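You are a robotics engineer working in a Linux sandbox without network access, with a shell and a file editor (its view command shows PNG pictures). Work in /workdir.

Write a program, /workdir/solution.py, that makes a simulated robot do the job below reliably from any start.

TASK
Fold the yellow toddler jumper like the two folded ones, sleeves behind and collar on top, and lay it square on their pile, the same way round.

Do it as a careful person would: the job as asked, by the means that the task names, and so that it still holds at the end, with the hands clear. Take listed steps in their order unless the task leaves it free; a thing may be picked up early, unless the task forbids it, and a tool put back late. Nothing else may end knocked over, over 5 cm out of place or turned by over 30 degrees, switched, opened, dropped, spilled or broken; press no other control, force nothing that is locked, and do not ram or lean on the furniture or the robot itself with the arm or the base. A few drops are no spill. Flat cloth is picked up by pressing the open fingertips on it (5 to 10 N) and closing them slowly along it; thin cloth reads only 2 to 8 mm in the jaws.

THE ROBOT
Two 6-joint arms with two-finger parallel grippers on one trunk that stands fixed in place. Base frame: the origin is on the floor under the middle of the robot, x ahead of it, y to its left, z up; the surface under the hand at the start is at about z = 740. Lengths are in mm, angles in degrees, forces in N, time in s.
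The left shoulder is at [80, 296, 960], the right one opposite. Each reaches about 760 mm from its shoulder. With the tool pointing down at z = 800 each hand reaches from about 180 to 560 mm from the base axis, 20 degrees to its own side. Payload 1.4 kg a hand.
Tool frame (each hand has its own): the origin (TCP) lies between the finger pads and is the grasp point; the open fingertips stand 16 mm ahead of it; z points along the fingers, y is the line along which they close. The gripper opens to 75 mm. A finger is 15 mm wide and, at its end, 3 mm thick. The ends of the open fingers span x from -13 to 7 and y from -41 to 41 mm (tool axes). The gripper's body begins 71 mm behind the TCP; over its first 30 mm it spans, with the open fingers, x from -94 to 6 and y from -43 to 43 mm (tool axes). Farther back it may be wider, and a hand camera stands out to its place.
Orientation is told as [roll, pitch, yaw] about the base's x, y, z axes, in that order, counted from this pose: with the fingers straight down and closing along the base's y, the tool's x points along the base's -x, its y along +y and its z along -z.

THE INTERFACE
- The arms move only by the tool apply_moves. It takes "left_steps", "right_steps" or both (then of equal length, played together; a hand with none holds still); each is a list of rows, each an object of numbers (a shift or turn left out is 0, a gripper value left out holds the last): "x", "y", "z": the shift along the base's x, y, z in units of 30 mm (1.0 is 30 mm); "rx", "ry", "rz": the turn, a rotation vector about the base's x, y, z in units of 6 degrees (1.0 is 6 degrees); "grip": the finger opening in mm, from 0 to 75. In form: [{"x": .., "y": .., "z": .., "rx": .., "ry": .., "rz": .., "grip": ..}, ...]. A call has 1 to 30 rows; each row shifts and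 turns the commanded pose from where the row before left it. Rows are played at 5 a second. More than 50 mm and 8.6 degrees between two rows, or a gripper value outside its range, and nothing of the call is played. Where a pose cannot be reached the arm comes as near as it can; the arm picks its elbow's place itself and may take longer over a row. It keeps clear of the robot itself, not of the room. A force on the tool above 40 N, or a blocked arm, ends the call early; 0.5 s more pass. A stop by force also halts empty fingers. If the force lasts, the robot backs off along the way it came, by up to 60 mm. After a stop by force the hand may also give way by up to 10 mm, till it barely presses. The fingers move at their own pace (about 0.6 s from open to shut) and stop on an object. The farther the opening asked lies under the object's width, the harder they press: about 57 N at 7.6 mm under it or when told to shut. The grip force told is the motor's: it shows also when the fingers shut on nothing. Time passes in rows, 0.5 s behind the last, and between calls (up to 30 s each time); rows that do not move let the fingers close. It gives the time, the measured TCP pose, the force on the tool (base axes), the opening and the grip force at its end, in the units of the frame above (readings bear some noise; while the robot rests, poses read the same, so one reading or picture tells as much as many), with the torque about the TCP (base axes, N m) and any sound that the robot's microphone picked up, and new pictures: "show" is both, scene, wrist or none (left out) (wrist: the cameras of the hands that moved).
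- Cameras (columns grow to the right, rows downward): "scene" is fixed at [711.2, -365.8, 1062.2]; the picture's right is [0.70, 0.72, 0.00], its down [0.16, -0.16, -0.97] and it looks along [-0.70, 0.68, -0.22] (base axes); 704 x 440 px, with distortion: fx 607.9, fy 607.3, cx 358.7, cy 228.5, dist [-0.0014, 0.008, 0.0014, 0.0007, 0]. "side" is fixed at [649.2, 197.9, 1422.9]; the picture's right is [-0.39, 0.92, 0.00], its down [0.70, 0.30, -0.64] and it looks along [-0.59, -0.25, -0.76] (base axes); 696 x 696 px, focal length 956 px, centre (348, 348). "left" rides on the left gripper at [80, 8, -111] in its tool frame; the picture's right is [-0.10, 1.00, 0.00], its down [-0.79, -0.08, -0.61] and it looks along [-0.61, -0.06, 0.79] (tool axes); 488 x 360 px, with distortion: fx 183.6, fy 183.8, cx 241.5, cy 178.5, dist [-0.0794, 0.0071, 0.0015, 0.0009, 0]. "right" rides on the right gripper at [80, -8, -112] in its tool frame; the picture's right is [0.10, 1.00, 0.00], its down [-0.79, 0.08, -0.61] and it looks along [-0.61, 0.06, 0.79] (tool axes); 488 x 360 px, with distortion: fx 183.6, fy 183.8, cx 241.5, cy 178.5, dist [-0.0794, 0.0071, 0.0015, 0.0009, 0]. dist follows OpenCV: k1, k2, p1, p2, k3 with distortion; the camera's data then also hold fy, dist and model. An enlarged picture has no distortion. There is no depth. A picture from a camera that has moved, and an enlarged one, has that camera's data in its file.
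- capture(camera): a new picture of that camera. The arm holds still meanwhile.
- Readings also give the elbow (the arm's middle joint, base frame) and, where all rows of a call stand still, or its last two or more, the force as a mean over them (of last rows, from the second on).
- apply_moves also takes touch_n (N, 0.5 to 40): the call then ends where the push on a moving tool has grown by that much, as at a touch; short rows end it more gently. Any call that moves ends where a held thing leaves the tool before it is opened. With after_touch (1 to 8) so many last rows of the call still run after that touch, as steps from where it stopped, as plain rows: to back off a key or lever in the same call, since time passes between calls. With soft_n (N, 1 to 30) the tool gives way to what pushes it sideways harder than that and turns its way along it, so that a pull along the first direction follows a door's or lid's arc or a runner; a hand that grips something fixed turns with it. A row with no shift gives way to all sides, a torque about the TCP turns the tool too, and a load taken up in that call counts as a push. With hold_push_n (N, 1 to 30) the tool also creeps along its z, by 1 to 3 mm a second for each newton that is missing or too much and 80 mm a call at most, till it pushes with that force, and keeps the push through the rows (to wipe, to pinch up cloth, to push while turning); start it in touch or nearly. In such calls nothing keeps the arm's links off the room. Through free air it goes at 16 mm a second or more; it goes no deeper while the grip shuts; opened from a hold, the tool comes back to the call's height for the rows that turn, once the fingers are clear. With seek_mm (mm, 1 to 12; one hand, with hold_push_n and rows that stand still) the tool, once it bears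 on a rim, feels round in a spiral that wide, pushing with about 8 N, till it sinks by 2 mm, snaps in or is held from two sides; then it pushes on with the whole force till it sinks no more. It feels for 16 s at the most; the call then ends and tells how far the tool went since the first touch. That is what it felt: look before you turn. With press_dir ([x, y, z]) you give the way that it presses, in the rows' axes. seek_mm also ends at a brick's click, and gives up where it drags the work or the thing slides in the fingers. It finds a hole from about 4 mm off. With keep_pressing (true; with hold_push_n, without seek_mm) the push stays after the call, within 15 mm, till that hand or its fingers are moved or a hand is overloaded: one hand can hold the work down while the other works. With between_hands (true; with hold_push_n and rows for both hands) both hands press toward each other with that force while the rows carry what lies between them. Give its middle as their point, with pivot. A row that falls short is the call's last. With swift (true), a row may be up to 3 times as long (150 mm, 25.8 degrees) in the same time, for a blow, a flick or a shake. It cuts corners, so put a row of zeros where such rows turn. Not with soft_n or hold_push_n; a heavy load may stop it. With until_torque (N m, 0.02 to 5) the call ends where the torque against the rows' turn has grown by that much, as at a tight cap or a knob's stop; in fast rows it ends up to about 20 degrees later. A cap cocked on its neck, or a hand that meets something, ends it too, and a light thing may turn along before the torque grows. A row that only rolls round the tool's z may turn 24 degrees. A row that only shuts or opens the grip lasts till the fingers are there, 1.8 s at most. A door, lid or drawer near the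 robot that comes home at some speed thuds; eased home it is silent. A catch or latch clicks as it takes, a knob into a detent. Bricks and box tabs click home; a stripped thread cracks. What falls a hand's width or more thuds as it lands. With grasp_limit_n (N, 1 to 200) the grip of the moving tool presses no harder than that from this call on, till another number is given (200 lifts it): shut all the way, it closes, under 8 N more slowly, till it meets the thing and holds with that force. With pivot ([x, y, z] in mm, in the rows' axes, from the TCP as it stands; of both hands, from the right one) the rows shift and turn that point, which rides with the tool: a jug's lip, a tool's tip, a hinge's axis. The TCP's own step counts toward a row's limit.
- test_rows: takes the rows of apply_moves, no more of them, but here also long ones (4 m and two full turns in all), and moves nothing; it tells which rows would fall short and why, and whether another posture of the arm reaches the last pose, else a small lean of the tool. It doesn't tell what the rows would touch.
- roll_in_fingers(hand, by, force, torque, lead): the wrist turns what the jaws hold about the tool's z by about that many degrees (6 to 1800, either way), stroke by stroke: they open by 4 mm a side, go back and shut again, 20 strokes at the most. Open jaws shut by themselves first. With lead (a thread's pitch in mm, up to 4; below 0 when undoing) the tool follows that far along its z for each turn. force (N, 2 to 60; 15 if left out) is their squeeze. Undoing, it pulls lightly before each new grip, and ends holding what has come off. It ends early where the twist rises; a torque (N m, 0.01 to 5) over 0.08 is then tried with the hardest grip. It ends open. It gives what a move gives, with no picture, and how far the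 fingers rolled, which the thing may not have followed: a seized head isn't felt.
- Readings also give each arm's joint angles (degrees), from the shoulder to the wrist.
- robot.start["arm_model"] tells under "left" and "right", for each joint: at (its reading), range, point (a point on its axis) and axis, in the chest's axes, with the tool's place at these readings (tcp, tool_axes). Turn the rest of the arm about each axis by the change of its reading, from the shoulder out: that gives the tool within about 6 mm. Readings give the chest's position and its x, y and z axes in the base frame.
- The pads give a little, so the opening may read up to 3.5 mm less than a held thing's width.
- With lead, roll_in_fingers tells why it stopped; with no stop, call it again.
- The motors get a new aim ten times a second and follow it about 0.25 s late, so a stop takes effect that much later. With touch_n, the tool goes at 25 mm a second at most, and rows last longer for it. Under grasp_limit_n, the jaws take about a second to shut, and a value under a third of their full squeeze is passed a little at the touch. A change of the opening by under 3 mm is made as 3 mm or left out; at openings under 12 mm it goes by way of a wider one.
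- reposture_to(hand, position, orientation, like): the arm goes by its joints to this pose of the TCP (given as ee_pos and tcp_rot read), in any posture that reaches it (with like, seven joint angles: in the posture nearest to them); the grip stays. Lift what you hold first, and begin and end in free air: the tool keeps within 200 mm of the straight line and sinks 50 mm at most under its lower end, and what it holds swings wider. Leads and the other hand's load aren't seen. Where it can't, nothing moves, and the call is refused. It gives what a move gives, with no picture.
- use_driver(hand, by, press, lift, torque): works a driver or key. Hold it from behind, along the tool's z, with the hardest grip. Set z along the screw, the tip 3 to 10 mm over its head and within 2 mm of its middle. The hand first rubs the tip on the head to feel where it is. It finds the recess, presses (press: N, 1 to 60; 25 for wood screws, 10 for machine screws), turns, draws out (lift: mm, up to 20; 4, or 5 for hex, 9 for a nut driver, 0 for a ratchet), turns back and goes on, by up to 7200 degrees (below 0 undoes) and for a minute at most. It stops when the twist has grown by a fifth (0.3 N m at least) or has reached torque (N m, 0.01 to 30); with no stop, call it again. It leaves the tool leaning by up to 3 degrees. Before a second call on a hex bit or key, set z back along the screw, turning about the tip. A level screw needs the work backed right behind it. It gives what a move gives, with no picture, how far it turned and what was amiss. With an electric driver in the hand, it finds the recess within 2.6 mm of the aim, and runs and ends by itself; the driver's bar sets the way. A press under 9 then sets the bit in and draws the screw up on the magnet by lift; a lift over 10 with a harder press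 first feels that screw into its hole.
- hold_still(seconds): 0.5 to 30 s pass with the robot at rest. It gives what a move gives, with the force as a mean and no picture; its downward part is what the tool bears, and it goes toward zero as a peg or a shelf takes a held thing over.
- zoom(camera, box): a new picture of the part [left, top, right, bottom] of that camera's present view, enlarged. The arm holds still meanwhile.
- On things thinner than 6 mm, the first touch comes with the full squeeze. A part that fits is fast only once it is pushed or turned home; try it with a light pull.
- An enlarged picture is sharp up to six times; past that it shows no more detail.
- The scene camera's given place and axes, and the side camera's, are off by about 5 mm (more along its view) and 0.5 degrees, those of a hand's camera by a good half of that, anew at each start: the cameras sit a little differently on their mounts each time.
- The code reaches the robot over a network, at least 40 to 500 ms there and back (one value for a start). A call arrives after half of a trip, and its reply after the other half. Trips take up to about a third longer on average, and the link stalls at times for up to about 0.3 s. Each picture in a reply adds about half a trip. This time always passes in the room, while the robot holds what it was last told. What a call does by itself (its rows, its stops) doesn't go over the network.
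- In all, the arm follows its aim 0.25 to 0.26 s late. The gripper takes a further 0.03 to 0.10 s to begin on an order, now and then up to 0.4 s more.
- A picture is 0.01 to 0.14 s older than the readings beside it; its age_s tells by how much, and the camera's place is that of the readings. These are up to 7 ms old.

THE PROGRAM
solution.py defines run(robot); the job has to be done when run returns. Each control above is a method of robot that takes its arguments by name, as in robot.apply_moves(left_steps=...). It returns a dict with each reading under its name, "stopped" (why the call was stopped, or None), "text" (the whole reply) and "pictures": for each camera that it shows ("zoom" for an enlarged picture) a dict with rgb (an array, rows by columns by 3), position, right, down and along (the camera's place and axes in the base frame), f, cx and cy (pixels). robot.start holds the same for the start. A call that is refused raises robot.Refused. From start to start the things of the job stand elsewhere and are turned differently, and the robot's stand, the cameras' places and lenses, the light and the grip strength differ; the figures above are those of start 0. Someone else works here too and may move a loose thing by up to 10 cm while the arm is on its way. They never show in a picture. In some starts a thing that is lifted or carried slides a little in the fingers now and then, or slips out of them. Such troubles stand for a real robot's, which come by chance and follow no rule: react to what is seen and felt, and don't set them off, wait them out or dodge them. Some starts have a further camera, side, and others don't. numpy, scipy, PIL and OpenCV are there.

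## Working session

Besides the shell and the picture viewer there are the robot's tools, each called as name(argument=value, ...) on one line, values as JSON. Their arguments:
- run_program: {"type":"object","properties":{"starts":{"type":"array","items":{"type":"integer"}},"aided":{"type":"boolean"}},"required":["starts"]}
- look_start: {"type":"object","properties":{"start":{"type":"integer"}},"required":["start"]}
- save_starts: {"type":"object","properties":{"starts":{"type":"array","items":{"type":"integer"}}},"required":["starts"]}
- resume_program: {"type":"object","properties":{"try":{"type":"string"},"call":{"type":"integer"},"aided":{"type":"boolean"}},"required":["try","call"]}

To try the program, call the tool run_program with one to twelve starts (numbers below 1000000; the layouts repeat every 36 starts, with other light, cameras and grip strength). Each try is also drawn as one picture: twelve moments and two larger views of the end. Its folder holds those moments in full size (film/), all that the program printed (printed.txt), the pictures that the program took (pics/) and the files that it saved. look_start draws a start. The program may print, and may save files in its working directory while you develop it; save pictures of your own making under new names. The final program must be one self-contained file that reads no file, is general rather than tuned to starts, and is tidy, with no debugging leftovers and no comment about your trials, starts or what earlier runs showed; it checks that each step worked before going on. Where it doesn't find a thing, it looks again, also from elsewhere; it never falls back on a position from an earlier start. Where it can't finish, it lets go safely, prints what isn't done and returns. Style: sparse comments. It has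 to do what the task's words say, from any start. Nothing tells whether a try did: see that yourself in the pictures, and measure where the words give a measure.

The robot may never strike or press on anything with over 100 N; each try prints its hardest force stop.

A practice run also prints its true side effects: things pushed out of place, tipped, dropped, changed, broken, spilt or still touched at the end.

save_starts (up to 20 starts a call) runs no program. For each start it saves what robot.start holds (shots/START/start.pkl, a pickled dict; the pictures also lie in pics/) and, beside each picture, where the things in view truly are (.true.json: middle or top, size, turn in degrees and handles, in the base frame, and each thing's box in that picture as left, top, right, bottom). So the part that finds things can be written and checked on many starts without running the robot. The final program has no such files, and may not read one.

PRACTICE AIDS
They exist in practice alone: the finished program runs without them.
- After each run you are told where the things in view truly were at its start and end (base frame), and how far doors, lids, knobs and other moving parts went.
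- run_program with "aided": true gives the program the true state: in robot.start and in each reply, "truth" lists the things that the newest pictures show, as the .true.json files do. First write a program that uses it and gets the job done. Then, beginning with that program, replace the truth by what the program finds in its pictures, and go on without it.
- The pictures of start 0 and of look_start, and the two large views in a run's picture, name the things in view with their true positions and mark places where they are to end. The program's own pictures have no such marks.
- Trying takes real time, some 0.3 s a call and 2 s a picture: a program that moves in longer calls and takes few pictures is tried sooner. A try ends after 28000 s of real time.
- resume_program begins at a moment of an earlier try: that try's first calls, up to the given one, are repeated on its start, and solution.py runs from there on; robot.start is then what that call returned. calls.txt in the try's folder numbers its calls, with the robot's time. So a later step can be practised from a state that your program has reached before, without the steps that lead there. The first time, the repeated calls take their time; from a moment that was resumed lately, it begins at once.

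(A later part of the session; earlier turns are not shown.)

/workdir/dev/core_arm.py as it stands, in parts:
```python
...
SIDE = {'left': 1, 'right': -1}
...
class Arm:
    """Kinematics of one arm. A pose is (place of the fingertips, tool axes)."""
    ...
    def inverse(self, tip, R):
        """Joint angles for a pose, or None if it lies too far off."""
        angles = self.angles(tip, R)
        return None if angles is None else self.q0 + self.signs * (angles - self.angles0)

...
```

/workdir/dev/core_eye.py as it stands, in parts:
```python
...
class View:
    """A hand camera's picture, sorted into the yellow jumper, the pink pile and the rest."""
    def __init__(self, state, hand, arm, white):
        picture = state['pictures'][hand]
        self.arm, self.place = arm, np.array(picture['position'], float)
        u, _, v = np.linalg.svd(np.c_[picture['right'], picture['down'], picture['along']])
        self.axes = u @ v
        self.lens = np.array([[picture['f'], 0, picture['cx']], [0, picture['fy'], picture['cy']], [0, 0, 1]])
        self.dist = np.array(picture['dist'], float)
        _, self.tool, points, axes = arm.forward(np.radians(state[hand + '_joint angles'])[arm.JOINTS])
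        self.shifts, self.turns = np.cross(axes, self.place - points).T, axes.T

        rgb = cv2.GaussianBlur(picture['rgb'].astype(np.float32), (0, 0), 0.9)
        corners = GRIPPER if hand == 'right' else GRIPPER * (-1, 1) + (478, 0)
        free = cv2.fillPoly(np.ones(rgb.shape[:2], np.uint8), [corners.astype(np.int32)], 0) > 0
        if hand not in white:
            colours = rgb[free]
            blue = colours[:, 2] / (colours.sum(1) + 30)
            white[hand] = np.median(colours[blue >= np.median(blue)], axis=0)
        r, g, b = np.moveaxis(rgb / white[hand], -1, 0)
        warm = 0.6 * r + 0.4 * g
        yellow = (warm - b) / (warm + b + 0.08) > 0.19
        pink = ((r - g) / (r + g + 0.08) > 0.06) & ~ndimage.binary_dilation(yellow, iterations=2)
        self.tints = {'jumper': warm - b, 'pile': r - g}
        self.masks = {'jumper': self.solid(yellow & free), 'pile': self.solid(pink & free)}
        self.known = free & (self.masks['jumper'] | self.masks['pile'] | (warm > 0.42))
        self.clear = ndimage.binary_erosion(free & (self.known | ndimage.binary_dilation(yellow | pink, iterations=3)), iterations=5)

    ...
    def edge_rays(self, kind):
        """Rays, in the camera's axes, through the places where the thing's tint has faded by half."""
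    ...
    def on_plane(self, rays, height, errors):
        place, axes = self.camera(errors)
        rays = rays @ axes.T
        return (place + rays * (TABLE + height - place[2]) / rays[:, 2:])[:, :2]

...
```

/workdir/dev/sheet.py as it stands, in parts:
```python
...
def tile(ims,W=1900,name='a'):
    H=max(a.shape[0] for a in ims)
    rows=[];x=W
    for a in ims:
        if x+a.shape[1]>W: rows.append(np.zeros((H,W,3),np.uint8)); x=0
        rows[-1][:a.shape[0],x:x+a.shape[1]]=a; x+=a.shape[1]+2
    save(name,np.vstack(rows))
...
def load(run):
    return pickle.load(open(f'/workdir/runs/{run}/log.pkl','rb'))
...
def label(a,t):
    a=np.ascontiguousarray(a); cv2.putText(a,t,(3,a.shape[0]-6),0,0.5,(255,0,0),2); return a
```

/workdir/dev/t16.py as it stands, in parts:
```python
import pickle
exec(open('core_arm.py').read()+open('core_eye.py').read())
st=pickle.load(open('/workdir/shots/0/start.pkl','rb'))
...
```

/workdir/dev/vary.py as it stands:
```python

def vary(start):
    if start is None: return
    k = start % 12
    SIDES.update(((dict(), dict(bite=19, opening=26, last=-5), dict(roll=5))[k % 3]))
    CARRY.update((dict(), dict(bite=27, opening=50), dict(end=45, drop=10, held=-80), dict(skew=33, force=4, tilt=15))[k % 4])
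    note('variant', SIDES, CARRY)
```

View /workdir/runs/025_start12/film.png

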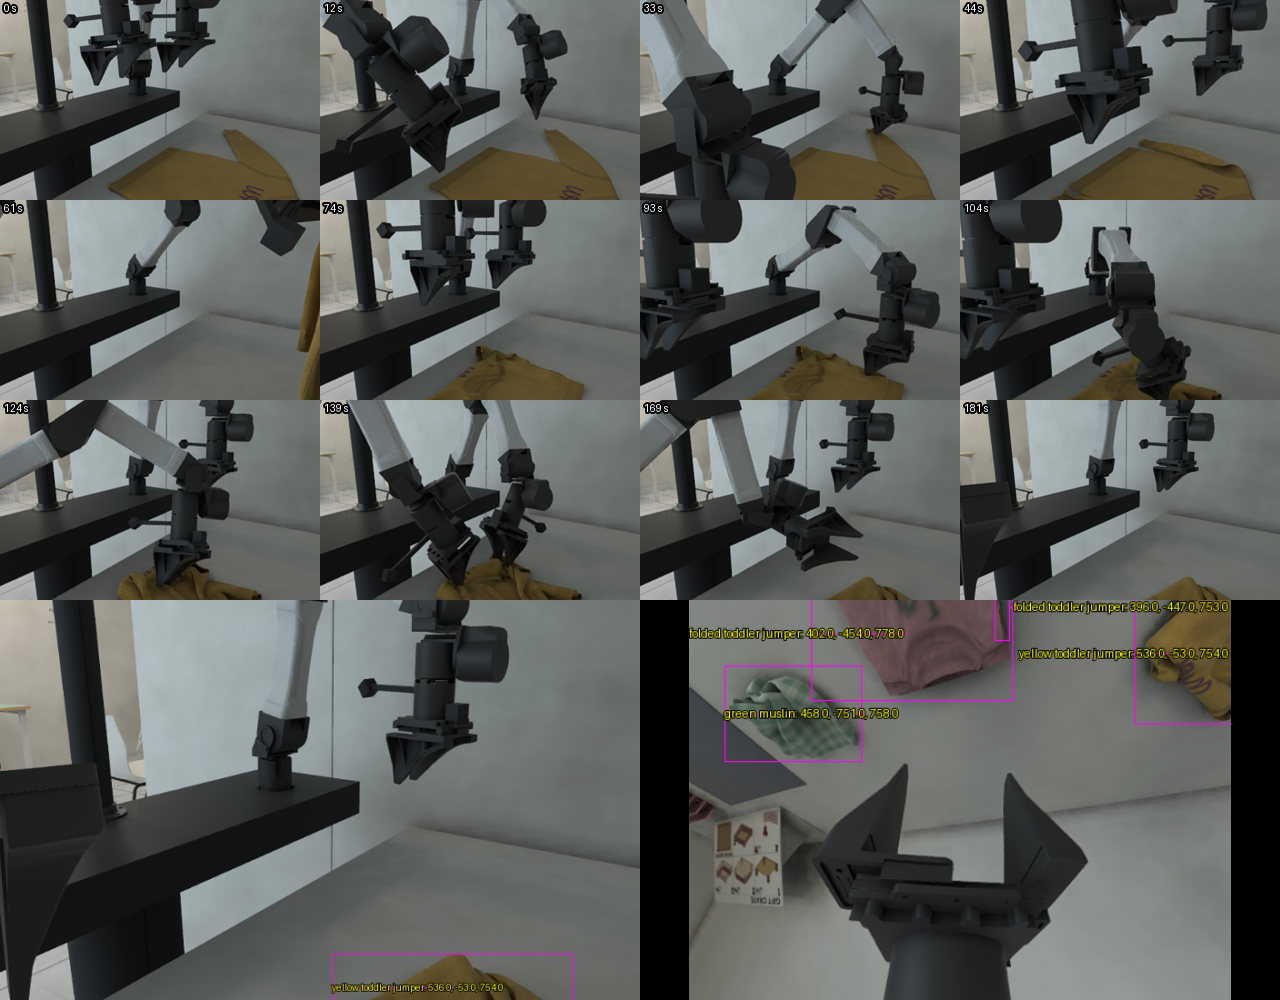

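```bash
cd /workdir/dev; for r in 014_start7 014_start9 017_start1 017_start3 018_start12 025_start12; do echo "== $r"; grep -B3 -A2 "^#.*blocked" ../runs/$r/log.txt | grep -v "TRUTH\|stops so" | cut -c1-190| head -12; done; tail -n +1 ../runs/025_start12/calls.txt | sed -n 26,30p | cut -c1-300
```

```text
== 014_start7
#31 fold_sides/survey/look apply_moves t=53.0 real 343 
    l 4 tip [475.4 122.2 945.3] [-0.1, -9.6, -2.9] err [-2.8 -0.9  0.7] F [-2.6, 1.1, -1.6] w 0.0 40.9
    r 4 tip [ 469.6 -130.5  942.7] [4.4, -5.0, -3.7] err [-2.9  0.7 -0.2] F [-3.1, -1.2, -1.5] w 0.0 38.5
#32 fold_sides/turn_in apply_moves t=56.7 real 346 stopped in row 14 (left hand): the arm was blocked (arm near the other arm); the commanded pose is now the measured one
    l 14 tip [563.5 171.6 809.4] [3.3, -10.0, -23.3] err [-0.2  2.9  8.3] F [0.5, -1.0, 0.2] w 32.1 0.1
    r 14 tip [382.7 125.2 797.9] [1.5, -36.0, 17.2] err [ -3.8 -42.4   6.7] F [1.8, 1.0, -0.2] w 32.1 0.0
== 014_start9
#31 fold_sides/survey/look apply_moves t=62.4 real 370 
    l 4 tip [477.1 116.1 950.4] [-6.1, -9.0, -0.9] err [-2.7 -0.9  3.4] F [0.2, 0.1, 0.4] w 0.0 34.6
    r 4 tip [ 477.8 -133.6  945.8] [4.1, -6.1, -4.8] err [0.1 2.1 2. ] F [-0.9, 0.3, 0.5] w 0.0 37.3
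#32 fold_sides/turn_in apply_moves t=66.7 real 374 stopped in row 14 (right hand): the arm was blocked; the commanded pose is now the measured one
    l 14 tip [569.5 159.7 806.5] [-2.2, -13.0, -21.2] err [-0.6  3.   4.2] F [-1.2, 0.1, -0.1] w 32.0 0.1
    r 14 tip [395.6 138.4 797.6] [2.1, -37.1, 15.0] err [  2.6 -13.8   2.7] F [-1.6, -1.9, -0.2] w 32.0 0.1
== 017_start1
#3 find_jumper/survey/look apply_moves t=5.0 real 9 
    l 4 tip [527.3 115.  913. ] [0.2, -14.0, -24.6] err [-2.7  0.   3. ] F [-1.9, 0.7, -1.4] w 0.0 41.0
    r 4 tip [ 527.2 -115.5  910.5] [-0.3, -13.0, 24.5] err [-2.8 -0.4  0.5] F [-1.9, -0.6, -0.2] w 0.0 40.9
#4 find_jumper/look apply_moves t=7.9 real 14 stopped in row 6 (right hand): the arm was blocked; the commanded pose is now the measured one
    l 6 tip [291.7 135.4 901.9] [-0.6, -35.2, -0.1] err [ 1.7 -1.6  1.8] F [0.1, -0.7, 0.2] w 0.0 40.4
    r 6 tip [ 287.4 -113.9  890.9] [0.4, -35.0, 0.3] err [-2.6 -1.  -9.1] F [-0.3, -1.0, -1.5] w 0.0 40.7
== 017_start3
    l 4 tip [543.7  76.5 759.5] [19.8, -23.6, 0.7] err [1.  0.8 1.3] F [-3.1, 2.6, 0.6] w 31.6 0.0
#68 fold_sides/turn_in apply_moves t=134.8 real 1102 
    l 12 tip [537.3 144.1 910.1] [0.4, -14.0, 1.0] err [-2.4 -0.6 -0.5] F [-4.3, 1.1, -1.1] w 31.6 0.1
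#69 fold_sides/turn_in apply_moves t=137.5 real 1105 stopped in row 9 (left hand): the arm was blocked (forearm on something outside); the commanded pose is now the measured one
    l 9 tip [356.  397.  899.9] [0.7, -0.9, 0.1] err [ 17.5 -19.8  -1.2] F [0.0, 0.1, -0.3] w 31.6 0.2
    r 9 tip [576.  -94.9 819.4] [0.2, -19.0, 2.5] err [-14.2 -17.2   6.3] F [-1.2, -0.3, -0.9] w 31.9 0.0
== 018_start12
#3 find_jumper/survey/look apply_moves t=5.0 real 8 
    l 4 tip [532.6 115.3 913.2] [0.5, -14.5, -24.7] err [2.6 0.3 3.1] F [-3.5, 1.6, -1.3] w 0.0 43.8
    r 4 tip [ 531.2 -117.   917.8] [-0.2, -14.9, 24.6] err [ 1.2 -2.   7.8] F [0.6, 0.0, 1.5] w 0.0 37.9
#4 find_jumper/look apply_moves t=7.7 real 12 stopped in row 5 (right hand): the arm was blocked; the commanded pose is now the measured one
    l 5 tip [325.7 163.6 902.3] [-0.3, -30.2, 0.1] err [0.8 1.5 2.3] F [-0.5, 0.5, 0.5] w 0.0 42.5
    r 5 tip [326.1 -84.4 898. ] [1.8, -30.8, -0.4] err [ 1.1  3.5 -2. ] F [-0.4, -2.0, -0.5] w 0.0 37.9
== 025_start12
#27 turn_over apply_moves t=60.6 real 312 
    l 8 tip [ 673.2  164.6 1134.4] [49.1, -47.6, -89.8] err [-3.7 -2.7 -0.2] F [-2.8, 0.9, -2.7] w 2.5 56.1
    r 8 tip [ 727.1  -75.3 1079.9] [-66.0, -41.3, 120.3] err [ -3.6   2.  -16.3] F [-4.2, 0.6, -1.1] w 2.3 56.6
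#28 turn_over apply_moves t=67.6 real 374 stopped in row 28 (right hand): the arm was blocked; the commanded pose is now the measured one
    l 28 tip [345.5  87.2 838.6] [-1.5, -38.2, -63.4] err [ 3.2 -9.7  9.4] F [0.9, 0.1, 0.4] w 2.4 56.0
    r 28 tip [ 378.6 -142.3  815.9] [7.4, -30.6, 81.9] err [-11.8   3.3  -5.6] F [-0.4, -0.5, -0.7] w 2.2 56.1
26 58.3 s apply_moves
27 60.6 s apply_moves
28 67.6 s apply_moves
29 68.5 s apply_moves
30 69.6 s apply_moves
```

```bash
cd /workdir/dev; cat > t17.py <<'E'
from sheet import load
exec(open('core_arm.py').read())
np.set_printoptions(suppress=True,linewidth=200)
for s in range(12,24):
    st,log=load(f'025_start{s}')
    for h in SIDE:
        arm=Arm(st['arm_model'][h],np.array(st['chest position'])); E=[]
        for i,(t,r,e) in enumerate(log,1):
            if 'clock' not in r or h+'_joint angles' not in r or 'pinch' in t or 'lay_on' in t: continue
            q=arm.inverse(*r['job']['sent'][h])
            if q is None: continue
            d=np.array(r[h+'_joint angles'])[arm.JOINTS]-np.degrees(q)
            if r['stopped']: print('   stop',s,h,i,d.round(1))
            else: E.append(d)
        print(s,h[0],'p95',np.percentile(np.abs(E),95,axis=0).round(1),'max',np.abs(E).max(0).round(1))
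E
python3 t17.py
```

```text
   stop 12 left 28 [ 0.3 -0.5 -0.9 -0.2 -1.6  0.6]
12 l p95 [0.4 1.6 2.5 1.6 0.9 0.6] max [0.7 2.  3.  2.3 1.1 0.7]
   stop 12 right 28 [-0.1 -0.5  2.8 -1.7 -2.3  0.2]
12 r p95 [ 0.6  7.3 13.5  8.3  1.3  1. ] max [ 1.1  8.4 16.1  9.6  1.5  1.3]
13 l p95 [0.5 1.  1.4 1.2 0.5 0.5] max [0.6 1.4 2.7 2.2 0.6 0.6]
13 r p95 [0.5 1.5 2.6 1.5 0.7 0.7] max [0.6 2.3 4.2 2.9 1.1 0.9]
14 l p95 [0.3 0.7 1.2 0.8 0.5 0.5] max [0.3 1.3 1.8 1.4 0.7 0.8]
14 r p95 [0.3 1.3 2.2 1.4 0.6 0.4] max [0.4 1.7 2.8 1.8 0.8 0.5]
15 l p95 [0.3 0.9 1.2 1.  0.4 0.4] max [0.4 1.2 1.9 1.2 0.8 0.8]
15 r p95 [0.3 1.  1.3 0.8 0.5 0.4] max [0.3 1.4 2.1 1.1 1.1 0.5]
16 l p95 [0.5 1.  1.8 1.  0.6 0.6] max [0.7 1.2 3.1 1.5 0.9 0.8]
16 r p95 [0.3 1.  1.9 1.3 0.5 0.5] max [0.5 1.3 2.7 1.8 1.  0.6]
17 l p95 [0.5 1.  1.7 0.9 0.5 0.7] max [0.9 1.4 2.6 1.8 0.8 0.9]
17 r p95 [0.5 0.9 1.4 1.1 0.5 0.7] max [0.7 2.  4.5 2.7 1.  0.9]
18 l p95 [0.3 0.9 2.1 1.7 0.5 0.5] max [0.5 1.3 2.6 2.6 0.6 0.7]
18 r p95 [0.4 0.9 1.5 1.1 0.6 0.5] max [0.4 1.4 2.  1.5 1.  0.6]
19 l p95 [0.2 0.9 1.6 1.  0.5 0.4] max [0.3 1.5 2.2 1.2 0.6 0.7]
19 r p95 [0.4 0.7 0.9 1.  0.5 0.5] max [0.6 0.8 1.8 1.1 1.3 0.8]
20 l p95 [0.4 1.  1.8 1.2 0.6 0.5] max [0.5 1.3 2.3 1.4 0.7 0.6]
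20 r p95 [0.3 0.8 1.  0.7 0.7 0.6] max [0.4 1.2 1.8 1.5 1.  1. ]
21 l p95 [0.3 0.8 1.3 0.8 0.4 0.4] max [0.6 1.  1.5 1.  0.6 0.6]
21 r p95 [0.3 0.8 1.5 1.1 0.5 0.6] max [0.4 1.9 2.9 2.6 0.8 0.7]
22 l p95 [0.4 1.  1.3 0.8 0.6 0.4] max [0.4 1.4 1.8 1.3 0.8 0.6]
22 r p95 [0.4 1.  1.7 0.9 0.6 0.5] max [0.5 1.2 2.1 1.6 1.  0.7]
23 l p95 [0.3 0.7 1.2 0.8 0.4 0.4] max [0.6 1.3 1.8 1.2 0.9 0.6]
23 r p95 [0.3 0.6 1.  0.9 0.5 0.5] max [0.5 0.8 1.7 2.1 0.8 0.6]
```

```bash
cd /workdir/dev; cat > t18.py <<'E'
"""per-view edge points against the TRUE spread outline / each other"""
import sys
from sheet import *
exec(open('core_arm.py').read()+open('core_eye.py').read())
ims=[]
for run,groups in (('025_start12',[(1,2,3),(4,5,6),(7,8,9),(18,19,20),(32,33,34)]),('025_start14',[(1,2,3),(4,5,6),(7,8,9),(18,19,20),(32,33,34)])):
  st,log=load(run); arms={h:Arm(st['arm_model'][h],np.array(st['chest position'])) for h in SIDE}; white={}
  for h in SIDE: arms[h].errors=log[12][2][h]
  for g in groups:
    a=np.full((480,390,3),255,np.uint8)
    for k,i in enumerate(g):
        r=log[i-1][1]
        for h in SIDE:
            if h not in r['pictures']: continue
            v=View(r,h,arms[h],white); P=v.on_plane(v.edge_rays('jumper'),4,arms[h].errors)
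            col=[(255,0,0),(255,140,0),(200,0,200)][k] if h=='right' else [(0,0,255),(0,170,200),(0,150,0)][k]
            for x,y in P: cv2.circle(a,(int(195-y/2.3),int((720-x)/1.2)),1,col,-1)
    ims.append(label(a,f'{run[-2:]} {g}'))
tile(ims,1990)
E
python3 t18.py
```

```text
(no output)
```

View /workdir/v/a.png

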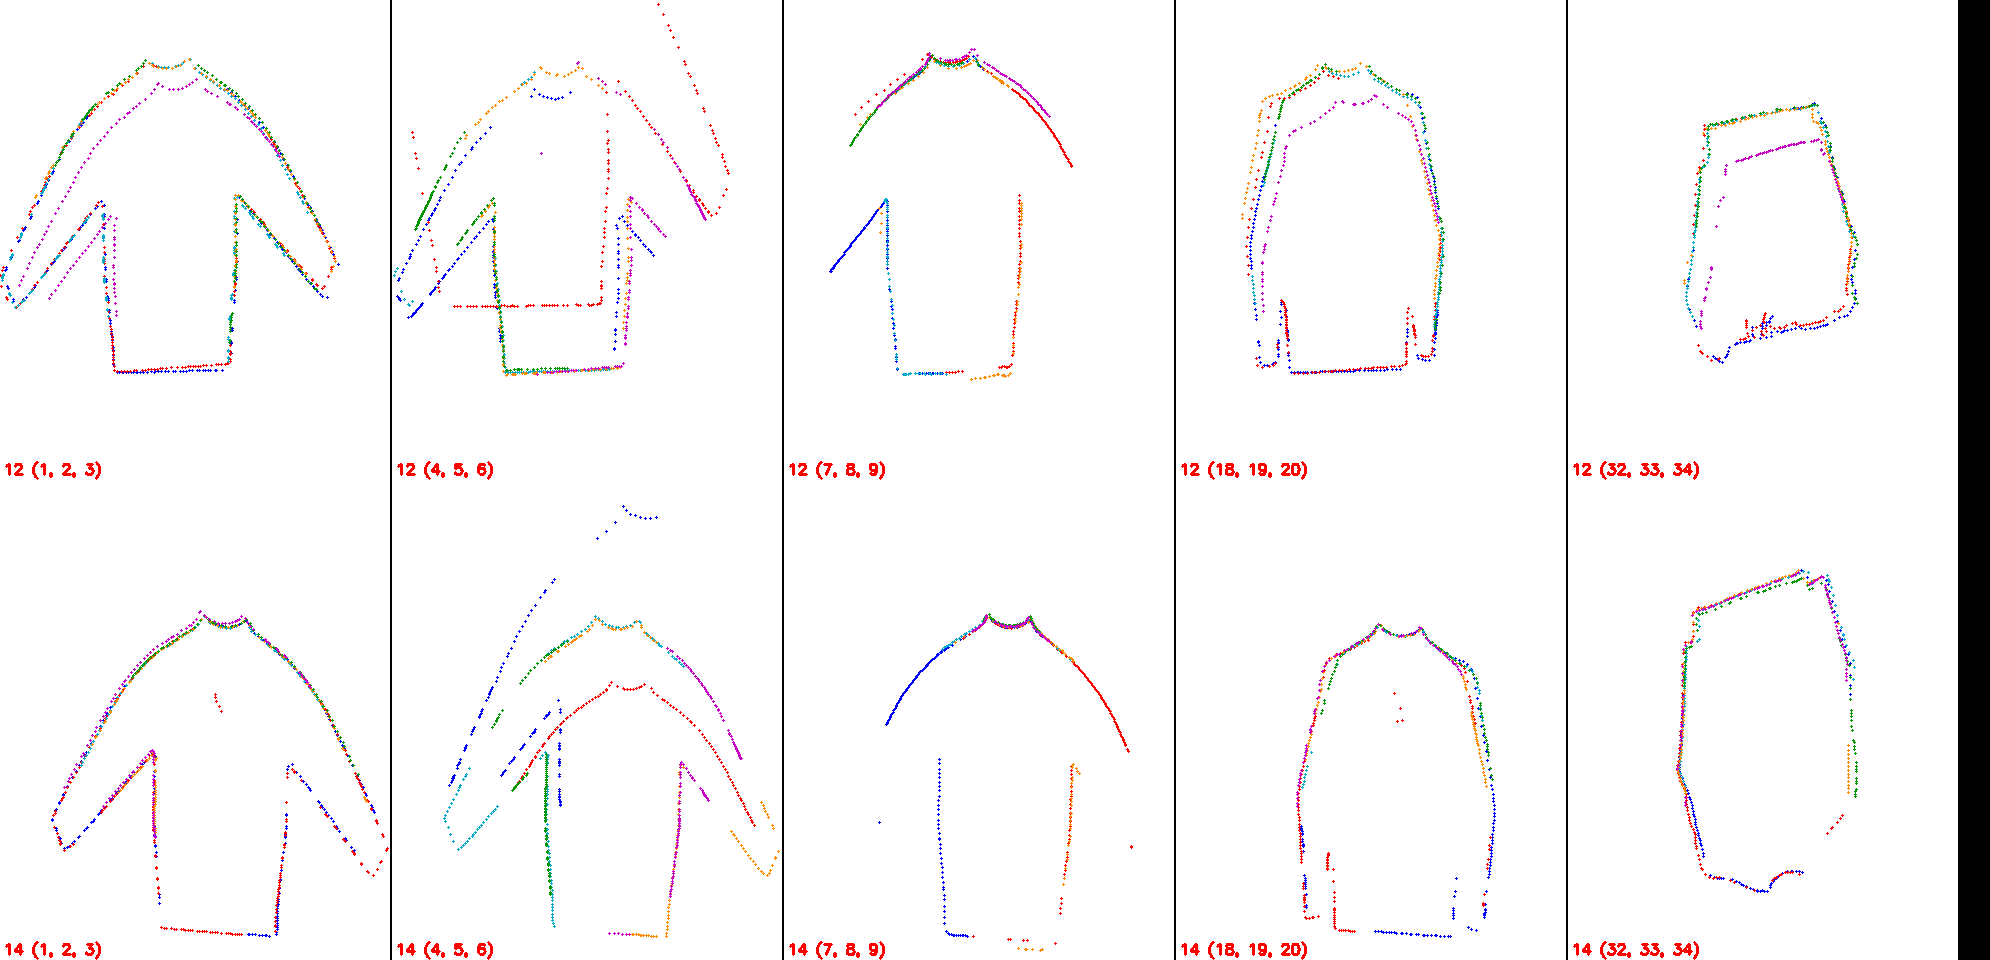

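```bash
cd /workdir/dev && ls && cat build.sh && wc -l core_arm.py core_eye.py core_rig.py job.py devwrap.py vary.py && cat core_arm.py
```

```text
build.sh
cal3.pkl
cal4.py
cal5.py
cal6.pkl
cal6.py
cal7.py
calib2.py
calib3.py
calib_an.py
clear.py
core_arm.py
core_eye.py
core_eye_012.py
core_eye_018.py
core_rig.py
core_rig_018.py
crop.py
design.py
devproxy.py
devwrap.py
dry.py
e1.py
e2.py
e3.py
e4.py
e5.py
e6.py
e7.py
ecommon.py
fake.py
fakeres.py
job.py
job_012.py
job_014.py
job_016.py
job_017.py
job_018.py
kin.py
lib0.py
lib1.py
look.py
old_core_rig.py
pv.py
res.sh
sheet.py
sol_018.py
state.py
states
t1.py
t10.py
t11.py
t12.py
t13.py
t14.py
t15.py
t16.py
t17.py
t18.py
t2.py
t3.py
t4.py
t5.py
t6.py
t7.py
t8.py
t9.py
tops.py
tv.py
vary.py
views.pkl
views6.pkl
vis.py
x1.py
x2.py
x3.py
x4.py
xtail.py
#!/bin/sh
cd /workdir/dev; cat core_arm.py core_eye.py core_rig.py job.py devwrap.py vary.py > ../solution.py
  120 core_arm.py
  169 core_eye.py
  119 core_rig.py
  329 job.py
   91 devwrap.py
    7 vary.py
  835 total
from contextlib import suppress

import numpy as np
import cv2
from scipy import ndimage
from scipy.optimize import least_squares
from scipy.spatial import cKDTree
from scipy.spatial.transform import Rotation

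SIDE = {'left': 1, 'right': -1}
X, Y, Z = np.eye(3)
TIP = np.array([-3.0, 0.0, 16.0])                      # middle of the fingertips, tool frame
STIFFNESS = np.array([80, 80, 80, 10, 10, 10]) * 1e3   # joints, N mm per radian


def vec(*a):
    return np.array(a, float)


def unit(v):
    return v / np.linalg.norm(v)


def expm(v):
    return cv2.Rodrigues(np.asarray(v, float))[0]


def logm(R):
    return Rotation.from_matrix(R).as_rotvec()


def turn(axis, degrees):
    return expm(np.radians(degrees) * unit(np.asarray(axis, float)))


def rpy(roll, pitch, yaw):
    return turn(Z, yaw) @ turn(Y, pitch) @ turn(X, roll) @ np.diag([-1.0, 1.0, -1.0])


class Arm:
    """Kinematics of one arm. A pose is (place of the fingertips, tool axes)."""
    JOINTS = [0, 1, 3, 4, 5, 6]

    def __init__(self, model, chest):
        pick = lambda key: np.array(model[key], float)[self.JOINTS]
        self.q0, self.limits = np.radians(pick('at')), np.radians(pick('range'))
        self.points = pick('point') + chest
        self.axes = np.array([unit(a) for a in pick('axis')])
        u, _, v = np.linalg.svd(np.array(model['tool_axes']).T)
        self.R0 = u @ v
        self.tip0 = np.array(model['tcp']) + chest + self.R0 @ TIP
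        base, shoulder, elbow, bend, swing, roll = self.points
        wrist = roll + self.axes[5] * ((swing - roll) @ self.axes[5])
        self.wrist = self.R0.T @ (wrist - self.tip0)
        self.shoulder = complex(np.hypot(*(shoulder - base)[:2]), (shoulder - base)[2])
        self.links = np.linalg.norm([elbow - shoulder, bend - elbow, wrist - bend], axis=1)
        self.errors = np.zeros(12)    # of the joints, of the camera's place and of its axes
        self.angles0 = self.angles(self.tip0, self.R0)
        self.signs = np.sign(self.angles(*self.forward(self.q0 + 0.01)[:2]) - self.angles0)

    def forward(self, q):
        """Pose at these joint angles, with each joint's place and axis."""
        R, t, points, axes = np.eye(3), np.zeros(3), [], []
        for p, a, dq in zip(self.points, self.axes, q - self.q0):
            points.append(R @ p + t)
            axes.append(R @ a)
            E = expm(a * dq)
            R, t = R @ E, R @ (p - E @ p) + t
        return R @ self.tip0 + t, R @ self.R0, np.array(points), np.array(axes)

    def angles(self, tip, R):
        d = tip + R @ self.wrist - self.points[0]
        out = unit(vec(d[0], d[1], 0))
        rise = np.arctan2(R[2, 2], R[:, 2] @ out)
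        a, b, c = self.links
        span = complex(d @ out, d[2]) - c * np.exp(1j * rise) - self.shoulder
        cos = (abs(span) ** 2 - a * a - b * b) / (2 * a * b)
        if abs(cos) > 1:
            return None
        elbow = np.arccos(cos)
        upper = np.angle(span) + np.arctan2(b * np.sin(elbow), a + b * cos)
        normal = np.cos(rise) * Z - np.sin(rise) * out
        return vec(np.arctan2(d[1], d[0]), upper, elbow, upper - elbow - rise,
                   np.arcsin(R[:, 2] @ vec(-out[1], out[0], 0)), np.arctan2(R[:, 1] @ normal, -R[:, 0] @ normal))

    def inverse(self, tip, R):
        """Joint angles for a pose, or None if it lies too far off."""
        angles = self.angles(tip, R)
        return None if angles is None else self.q0 + self.signs * (angles - self.angles0)

    def reaches(self, tip, R):
        out = unit((tip - self.points[0]) * (1, 1, 0))
        low, high = self.limits.T + self.errors[:6]
        return all(q is not None and ((q > low + 0.06) & (q < high - 0.06)).all()
                   for q in (self.inverse(tip + k * out, R) for k in (0, 8)))

    def leaned(self, tip, R, axis=None):
        """The tool axes nearest to R, leaning away from the arm's base, that reach the tip."""
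        if axis is None:
            axis = np.cross((tip - self.points[0]) * (1, 1, 0), Z)
        for degrees in range(80):
            lean = turn(axis, degrees) @ R
            if self.reaches(tip, lean):
                return lean
        raise Failed('a place is out of reach')

    def asked(self, tip, R):
        """The pose to ask for so that the hand truly comes to the one given."""
        q = self.inverse(tip, R)
        return (tip, R) if q is None else self.forward(q - self.errors[:6])[:2]

    def pressing(self, tip, R, force):
        """The pose to ask for so that the soft joints press with this force at the pose given."""
        q = self.inverse(tip, R)
        _, _, points, axes = self.forward(q)
        return self.forward(q + np.cross(axes, tip - points) @ force / STIFFNESS)[:2]


class Failed(Exception):
    pass
```

```bash
cd /workdir/dev && cat job.py
```

```text
FOLD = 90                       # half the width of the folded jumper
WORK = Lie(246, -39, 12)        # where it is folded; turned so that the right wrist can take the finished fold
PILE_TOP = 51
STOP = None
FLIP = dict(half=122, far=465, end=45)
SIDES = dict(s=178, shift=-5, roll=20, top=52, last=2, limit=14, bite=27, opening=32)
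PRE = dict(angle=25, top=(38, 143))
HALF = dict(w=70, over=38)
CARRY = dict(tilt=8, bite=35, opening=56, force=5, skew=31, held=-76, end=30, drop=14, w=52)


def top_edge(w):
    """How far below the collar's top the shoulder line runs at this distance from the middle."""
    return np.interp(w, OUTLINE[:13, 1], OUTLINE[:13, 0])


class Box:
    """The rectangle that fits a patch of the grid best; its frame starts in the middle of the near edge."""

    def __init__(self, mask):
        points, rim = GRID[mask], rim_of(mask)
        corners = cv2.boxPoints(cv2.minAreaRect(points.astype(np.float32)))
        dx, dy = corners[1] - corners[0]
        yaw = (np.degrees(np.arctan2(dy, dx)) + 45) % 90 - 45
        beyond = lambda p: np.max(abs(Lie(*p[:3]).own(rim)) - p[3:] / 2, axis=1)
        first = np.r_[points.mean(0), yaw, 3.46 * Lie(0, 0, yaw).own(points).std(0)]
        p = least_squares(lambda p: softened(beyond(p), 3), first).x
        self.centre, self.length, self.width = Lie(*p[:3]), p[3] + CELL, p[4] + CELL
        self.frame = Lie(*self.centre.at(-self.length / 2, 0)[:2], p[2])
        self.sticks_out = beyond(p).max()

    def __str__(self):
        return 'middle %s yaw %.1f size %.0f x %.0f out %.0f' % (self.centre.origin.round(), self.centre.yaw, self.length, self.width, self.sticks_out)


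def fit_body(mask, heading):
    """The jumper's frame from its shoulders and its hem, and how badly they fit."""
    rough, rim = Lie(0, 0, heading), rim_of(mask)
    top, hem = np.percentile(rough.own(GRID[mask])[:, 0], (0.1, 99.5))
    s, w = rough.own(rim).T

    def misses(p):
        own = Lie(*p[:3]).own(rim[(s < top + 32) | (s > hem - 25)])
        own[:, 0] -= (p[3] - 373) * (own[:, 0] > 200)
        return Lie(0, 0, 0).beyond(own)
    p = np.r_[rough.at(top + 2, w[s < top + 20].mean())[:2], heading, hem - top]
    for scale in (8, 3):
        p = least_squares(lambda p: softened(misses(p), scale), p, x_scale=(1, 1, 0.3, 1), max_nfev=25).x
    note('body', p.round(1), 'miss %.1f %.1f' % tuple(np.percentile(abs(misses(p)), (50, 80))))
    return Lie(*p[:3]), max(np.median(abs(misses(p))), abs(p[3] - 365) / 8)


class Job(Rig):
    def park(self, hand):
        return {hand: (vec(330, SIDE[hand] * 285, 910), rpy(0, 0, -SIDE[hand] * 10))}

    def survey(self, height):
        """Maps the jumper from above; height is that of its edges over the table."""
        stations = [pair(Lie(0, 0, 0), *a) for a in ((330, 125, 205), (470, 200, 190), (530, 115, 170, -10, 25))]
        views = self.look(*stations[::1 if self.aim['left'][0][0] < 440 else -1])
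        self.mask, self.height = top_view(views, 'jumper', height), height
        if self.mask.sum() * CELL ** 2 < 15000:
            views += self.look(*[pair(Lie(0, 0, 0), 430, 250, 260, 0, yaw) for yaw in (-40, 40)])
            self.mask = top_view(views, 'jumper', height)
        if self.mask.sum() * CELL ** 2 < 15000:
            raise Failed('the jumper is not to be seen')
        return views

    def edge(self, hand, s, span=7):
        """How far the jumper reaches out on this hand's side, about s below the collar's top."""
        own = self.lie.own(GRID[self.mask])
        return (SIDE[hand] * own[abs(own[:, 0] - s) < span, 1]).max(initial=0)

    def unmoved(self, poses, opening, lean):
        """Goes to these poses over the jumper and tells whether its edges there still lie as mapped."""
        views = self.look({**{h: self.park(h)[h] for h in SIDE}, **poses}, grip=opening, lean=lean)
        points = edge_points(views, height=self.height) if views else np.zeros((0, 2))
        points = points[cKDTree([p[:2] for p, _ in poses.values()]).query(points)[0] < 160]
        if len(points): note('moved?', len(points), np.percentile(cKDTree(rim_of(self.mask)).query(points)[0], (50, 75, 90)).round(1))
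        return len(points) > 5 and np.percentile(cKDTree(rim_of(self.mask)).query(points)[0], 75) < 30

    def take(self, spots, opening, force, lean):
        """Pinches the cloth at {hand: pose}, provided that it still lies as it was mapped."""
        spots = {h: (p, self.arms[h].leaned(p, R, lean)) for h, (p, R) in spots.items()}
        if not self.unmoved(raised(spots, 70), opening, lean):
            raise Stopped('the jumper has moved')
        for attempt in range(3):
            held = self.pinch(spots, opening, force + attempt, lean)
            note('pinch', attempt, [self.state[h + '_grip_width'] for h in spots])
            if held:
                return
            self.let_go(spots, opening, 20 * Z)
        raise Stopped('the fingers closed on nothing')

    def set_down(self):
        """Lowers what the hands hold, opens them and lifts them clear."""
        holding = [h for h in SIDE if self.holds(h) and self.aim[h][0][2] > TABLE + 90]
        with suppress(Failed):
            if holding:
                self.move({h: (np.r_[self.aim[h][0][:2], TABLE + 90], self.aim[h][1]) for h in holding}, step=25)
        with suppress(Failed):
            self.play([(dict(self.aim), 36)] * 2)
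        with suppress(Failed):
            self.move({h: (np.r_[p[:2], max(p[2], TABLE + 140)], R) for h, (p, R) in self.aim.items()})

    def attempt(self, step):
        """Runs a step that may be cut short; the next look tells how far it got."""
        try:
            step()
        except Stopped as stop:
            note('STOP', stop)
            print(f'{step.__name__} was cut short: {stop}')
            self.set_down()

    def find_jumper(self):
        """Finds the spread jumper, and the errors of arms and cameras from its outline."""
        for attempt in range(3):
            views = self.survey(2)
            line = Lie(0, np.clip(GRID[self.mask][:, 1].mean(), -50, 50), 0)
            views += self.look(*[pair(line, *a) for a in (
                (365, 135, 160, -30, 0), (280, 200, 100, 10, -30), (400, 200, 100, -30, 45),
                (400, 170, 100, 0, 90), (540, 125, 150, -40, 90), (600, 120, 110, -40, 0))])
            middle = GRID[top_view(views, 'jumper', 2)].mean(0)
            lie = fit_lie(edge_points(views), Lie(*middle + (185, 0), 180))
            self.lie, miss = calibrate(views, lie, list(self.arms.values()))
            self.mask = top_view(views, 'jumper', 2)
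            note('jumper', self.lie.numbers.round(1), 'miss %.1f' % miss, len(views), [np.degrees(a.errors[:6]).round(1) for a in self.arms.values()])
            if miss < 2.5:
                return views
        raise Failed('the jumper does not lie spread out')

    def refit(self):
        """Maps the jumper again, and follows it if it has shifted."""
        self.survey(4)
        lie, miss = fit_body(self.mask, self.lie.heading)
        if miss > 5:
            raise Failed('the jumper lies rumpled')
        if np.linalg.norm(lie.origin - self.lie.origin) > 12:
            self.lie = lie

    def sleeves_in(self):
        """Turns each outspread sleeve over, so that it lies along the side."""
        hands = [h for h in SIDE if self.edge(h, 240, 60) > 280]
        angle, spot = PRE['angle'], vec(236, 355)
        across = vec(-np.sin(np.radians(angle)), np.cos(np.radians(angle)))
        r = (spot - PRE['top']) @ across - 14

        def at(place, height, tilt=0):
            return {h: pose for h, pose in pair(self.lie, *place, height, 0, angle, tilt).items() if h in hands}
        self.take(at(spot, 1), 34, 6, -Y)
        middle = spot - (r + 14) * across
        self.move(*[at(middle + r * c * across, 14 + r * s, min(a / 5, 20)) for a, c, s in arc(0.85)], step=30)
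        self.move(at(middle - (r + 2) * across, 15, 20), grip=34)
        last = middle - (r + 12) * across
        self.move(at(last, 22, 20), at(last - (10, 0), 50, 20), at(last - (70, 0), 100), step=30)

    def turn_over(self):
        """Lifts the jumper by its shoulders and lays it down toward the robot, on its face."""
        w, far, end = (FLIP[k] for k in ('half', 'far', 'end'))
        s = top_edge(w) + 13
        self.take(pair(self.lie, s, w, 1, -38, 65), 36, 6, -Y)
        x, y = self.lie.at(s, 0)[:2]
        self.lie = WORK
        self.move(*[pair(Lie(0, y, 0), min(x + dx, 710), w, z, -40, 65) for dx, z in ((25, 80), (90, 190), (130, 300), (130, 390))],
                  step=35, lean=-Y)

        def lead(*stations, **options):
            self.move(*[pair(WORK, s, w, *rest) for s, *rest in stations], lean=WORK.lean, **options)
        lead((far - 20, 395, -40, 65), (far, 385, -40, 65), step=35)
        lead((far, 360, -40, 65), (far - 40, 325, -40, 65), (far - 130, 270, -40, 65), (end + 160, 175, -40, 65),
             (end + 80, 85, -33, 75), step=25)
        lead((end + 20, 30, -25, 88), (end, 12, -25, 88), step=25)
        lead((end - 1, 13, -25, 88), grip=30)
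        lead((end - 15, 13, -25, 88), (end - 32, 22, -25, 88), (end - 25, 80, -25, 88), step=15)

    def turn_in(self, hand, s, edge, last):
        """Gathers the edge at (s, edge) and turns it over to the place last."""
        g, lie, roll, opening = SIDE[hand], self.lie, SIDES['roll'], SIDES['opening']

        def pose(place, height, roll=0):
            return {hand: (lie.at(place[0], g * place[1], height), turn(Z, lie.yaw) @ turn(X, g * roll) @ rpy(0, 0, 0))}
        note('turn in', hand, np.r_[s, edge, last].round())
        held = vec(s, edge - SIDES['bite'])
        self.take(pose(held + (0, opening / 2), 1), opening, 6, lie.lean)
        middle, r = (held + last) / 2, (held - last) / 2
        rise = min(0.88 * np.linalg.norm(r), SIDES['top'] - 16)
        way = [pose(middle + r * c, 16 + rise * np.sin(np.radians(a)), roll * a / 180) for a, c, _ in arc(0.85)]
        for part in ((way[:2], way[2:3], way[3:4], way[4:]) if WATCH and edge > 150 else (way,)):
            self.move(*part, step=18, lean=lie.lean)
        self.move(pose(last - (0, 2), 17, roll), grip=32, lean=lie.lean)
        self.move(pose(last - (0, 20), 20, roll), pose(last - (0, 40), 32, roll), pose(last - (0, 20), 90),
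                  pose((last[0], 120), 170), step=40, lean=lie.lean)

    def widest(self, hand):
        return max((self.edge(hand, s), s) for s in range(30, 350, 10))

    def sides_in(self):
        """Turns the sides with the sleeves onto the back, or tucks in what still stands out."""
        for hand in SIDE:
            s = SIDES['s']
            edge = self.edge(hand, s)
            if edge > 150:
                self.turn_in(hand, s, edge, vec(s + SIDES['shift'], SIDES['last'] + 0.3 * (192 - edge)))
            else:
                edge, s = self.widest(hand)
                if edge > FOLD + SIDES['limit']:
                    self.turn_in(hand, s, edge, vec(s, 2 * FOLD + 3 - edge))

    def fold_in_half(self):
        """Lays the shoulders beyond the hem, so that the collar comes up on top."""
        box, w = Box(self.mask), HALF['w']
        frame = box.frame
        own = frame.own(GRID[self.mask])
        first = 12 + np.mean([own[abs(own[:, 1] - g * w) < 8, 0].min() for g in SIDE.values()])
        hem = np.median([own[abs(own[:, 1] - v) < 4, 0].max() for v in range(-60, 61, 10)])
        note('strip', box, 'first %.0f hem %.0f' % (first, hem))
        r = (hem - 12 - top_edge(w) + HALF['over'] - first) / 2
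        self.move(pair(frame, first + 40, 110, 120, -25, 70), grip=36)
        self.take(pair(frame, first, w, 1, -33, 88), 36, 7, frame.lean)
        self.move(*[pair(frame, first + r - r * c, w, 8 + a / 9 + r * s, -33 - a / 26, 88 - a / 22) for a, c, s in arc(0.88)],
                  step=25, lean=frame.lean)
        self.let_go(SIDE, 30, vec(0, 25, 70))

    def find_pile(self, views):
        """Measures the pile from above, beginning where these views show it."""
        for x, y in ((400, -400), (330, -600), (480, -550)):
            if top_view(views, 'pile', 45).sum() * CELL ** 2 > 6000:
                break
            views = self.look({'right': (vec(x, y, TABLE + 250), rpy(0, 0, -30))})
        for attempt in range(3):
            mask = top_view(views, 'pile', 40)
            if not mask.any():
                break
            middle = GRID[mask].mean(0)
            views = self.look(*[{'right': (np.r_[middle + shift, TABLE + z], rpy(0, 0, yaw))}
                                for shift, z, yaw in (((-20, 20), 230, 0), ((-50, 50), 150, -30))])
            mask = top_view(views, 'pile', 40)
            if mask.any():
                box = Box(mask)
                note('pile', box)
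                if max(abs(box.length - 175), abs(box.width - 175)) < 25 and np.linalg.norm(box.centre.origin - middle) < 60:
                    return box
        raise Failed('the pile is not to be seen')

    def lay_on_pile(self):
        """Clamps the fold along the fingers' long edges, carries the jumper hanging and draws it onto the pile."""
        V, arm, packet = CARRY, self.arms['right'], Box(self.mask)
        note('packet', packet)
        tilt, bite, skew, wide = V['tilt'], V['bite'], V['skew'], V['opening']

        def at(frame, s, height, tilt, opening=0, skew=skew):
            R = turn(Z, frame.yaw) @ turn(Y, -tilt) @ turn(X, skew) @ rpy(0, 0, -90)
            return {'right': (frame.at(s, V['w'], height) - opening / 2 * R[:, 1], R)}

        def press(height, share, opening):
            return {'right': arm.pressing(*at(f, bite, height, tilt, opening)['right'], -share * V['force'] * Z)}, opening
        f, g = packet.frame, self.pile.centre
        self.move({**self.park('left'), **at(f, bite, 120, tilt + 15, wide)}, grip=wide, lean=f.lean)
        if not self.unmoved(at(f, bite, 60, tilt, wide), wide, f.lean):
            raise Stopped('the jumper has moved')
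        self.play([press(z, k, wide) for z, k in ((42, 0), (32, 0), (23, 0.1), (16, 0.3), (13, 0.6), (12, 1), (12, 1))])
        with suppress(Dropped):
            self.play([press(12, 1, w) for w in (*np.linspace(wide, 13, 8)[1:], 0, 0, 0)], show=True)
        note('clamp', self.state['right_grip_width'], self.aim['right'][0].round())
        if not self.holds('right'):
            raise Stopped('the fingers closed on nothing')
        self.move(at(f, bite + 5, 45, 20), at(f, bite + 40, 120, 35), at(f, bite + 50, 235, 40, 0, 28), step=25, lean=f.lean)
        self.move(at(g, 120, 228, 40, 0, 28), step=30, lean=g.lean, show=True)
        self.move(at(g, 114, 196, 40, 0, 28), at(g, 68, 178, 40, 0, 28), at(g, 20, 148, 40, 0, 29), step=15, lean=g.lean)
        held, end, low = V['held'], V['end'], PILE_TOP + V['drop']
        self.move(at(g, -28, 108, 35), at(g, held + 12, 76, end), at(g, held, low, end), step=15, lean=g.lean, show=True)
        self.play([(at(g, held, low + w * np.sin(np.radians(end)), end, w), w) for w in (18, 30, 45, 60)])
        self.move(at(g, held, 140, end, 60), step=15, lean=g.lean)

    def check_pile(self):
        middle = self.pile.centre.origin
        views = self.look(*[{'right': (np.r_[middle + shift, TABLE + z], rpy(0, 0, yaw))}
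                            for shift, z, yaw in (((-10, 20), 250, 0), ((90, 20), 200, -20))], grip=75)
        box = Box(top_view(views, 'jumper', 68))
        note('on pile', box, 'off', (box.centre.origin - middle).round())

    def do(self):
        first_views = self.find_jumper()
        for _ in range(3):
            self.attempt(self.sleeves_in)
            self.refit()
            if all(self.edge(h, 240, 60) <= 280 for h in SIDE):
                break
        else:
            raise Failed('the sleeves could not be turned in')
        for _ in range(3):
            self.attempt(self.turn_over)
            if self.lie is WORK:
                break
            self.refit()
        else:
            raise Failed('the shoulders could not be picked up')
        self.survey(5)
        self.lie, miss = fit_body(self.mask, WORK.heading)
        widths = lambda: note('widths', [[int(self.edge(h, s)) for s in (40, 100, 160, 200, 260, 310, 345)] for h in SIDE])
        widths()
        for _ in range(2):
            self.attempt(self.sides_in)
            self.survey(8)
            widths()
            if all(self.widest(h)[0] <= FOLD + SIDES['limit'] for h in SIDE):
                break
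        if STOP == 'sides':
            return
        for _ in range(3):
            self.attempt(self.fold_in_half)
            self.survey(18)
            if Box(self.mask).length < 260:
                break
        else:
            raise Failed('it could not be folded in half')
        self.move(self.park('left'))
        self.pile = self.find_pile(first_views)
        self.attempt(self.lay_on_pile)
        self.check_pile()


def arc(flat):
    """Stations of a half circle that is flattened to this share at its top: (degrees, along, up)."""
    for a in (25, 55, 90, 125, 155, 180):
        k = 1 - (1 - flat) * np.sin(np.radians(a))
        yield a, k * np.cos(np.radians(a)), k * np.sin(np.radians(a))
```

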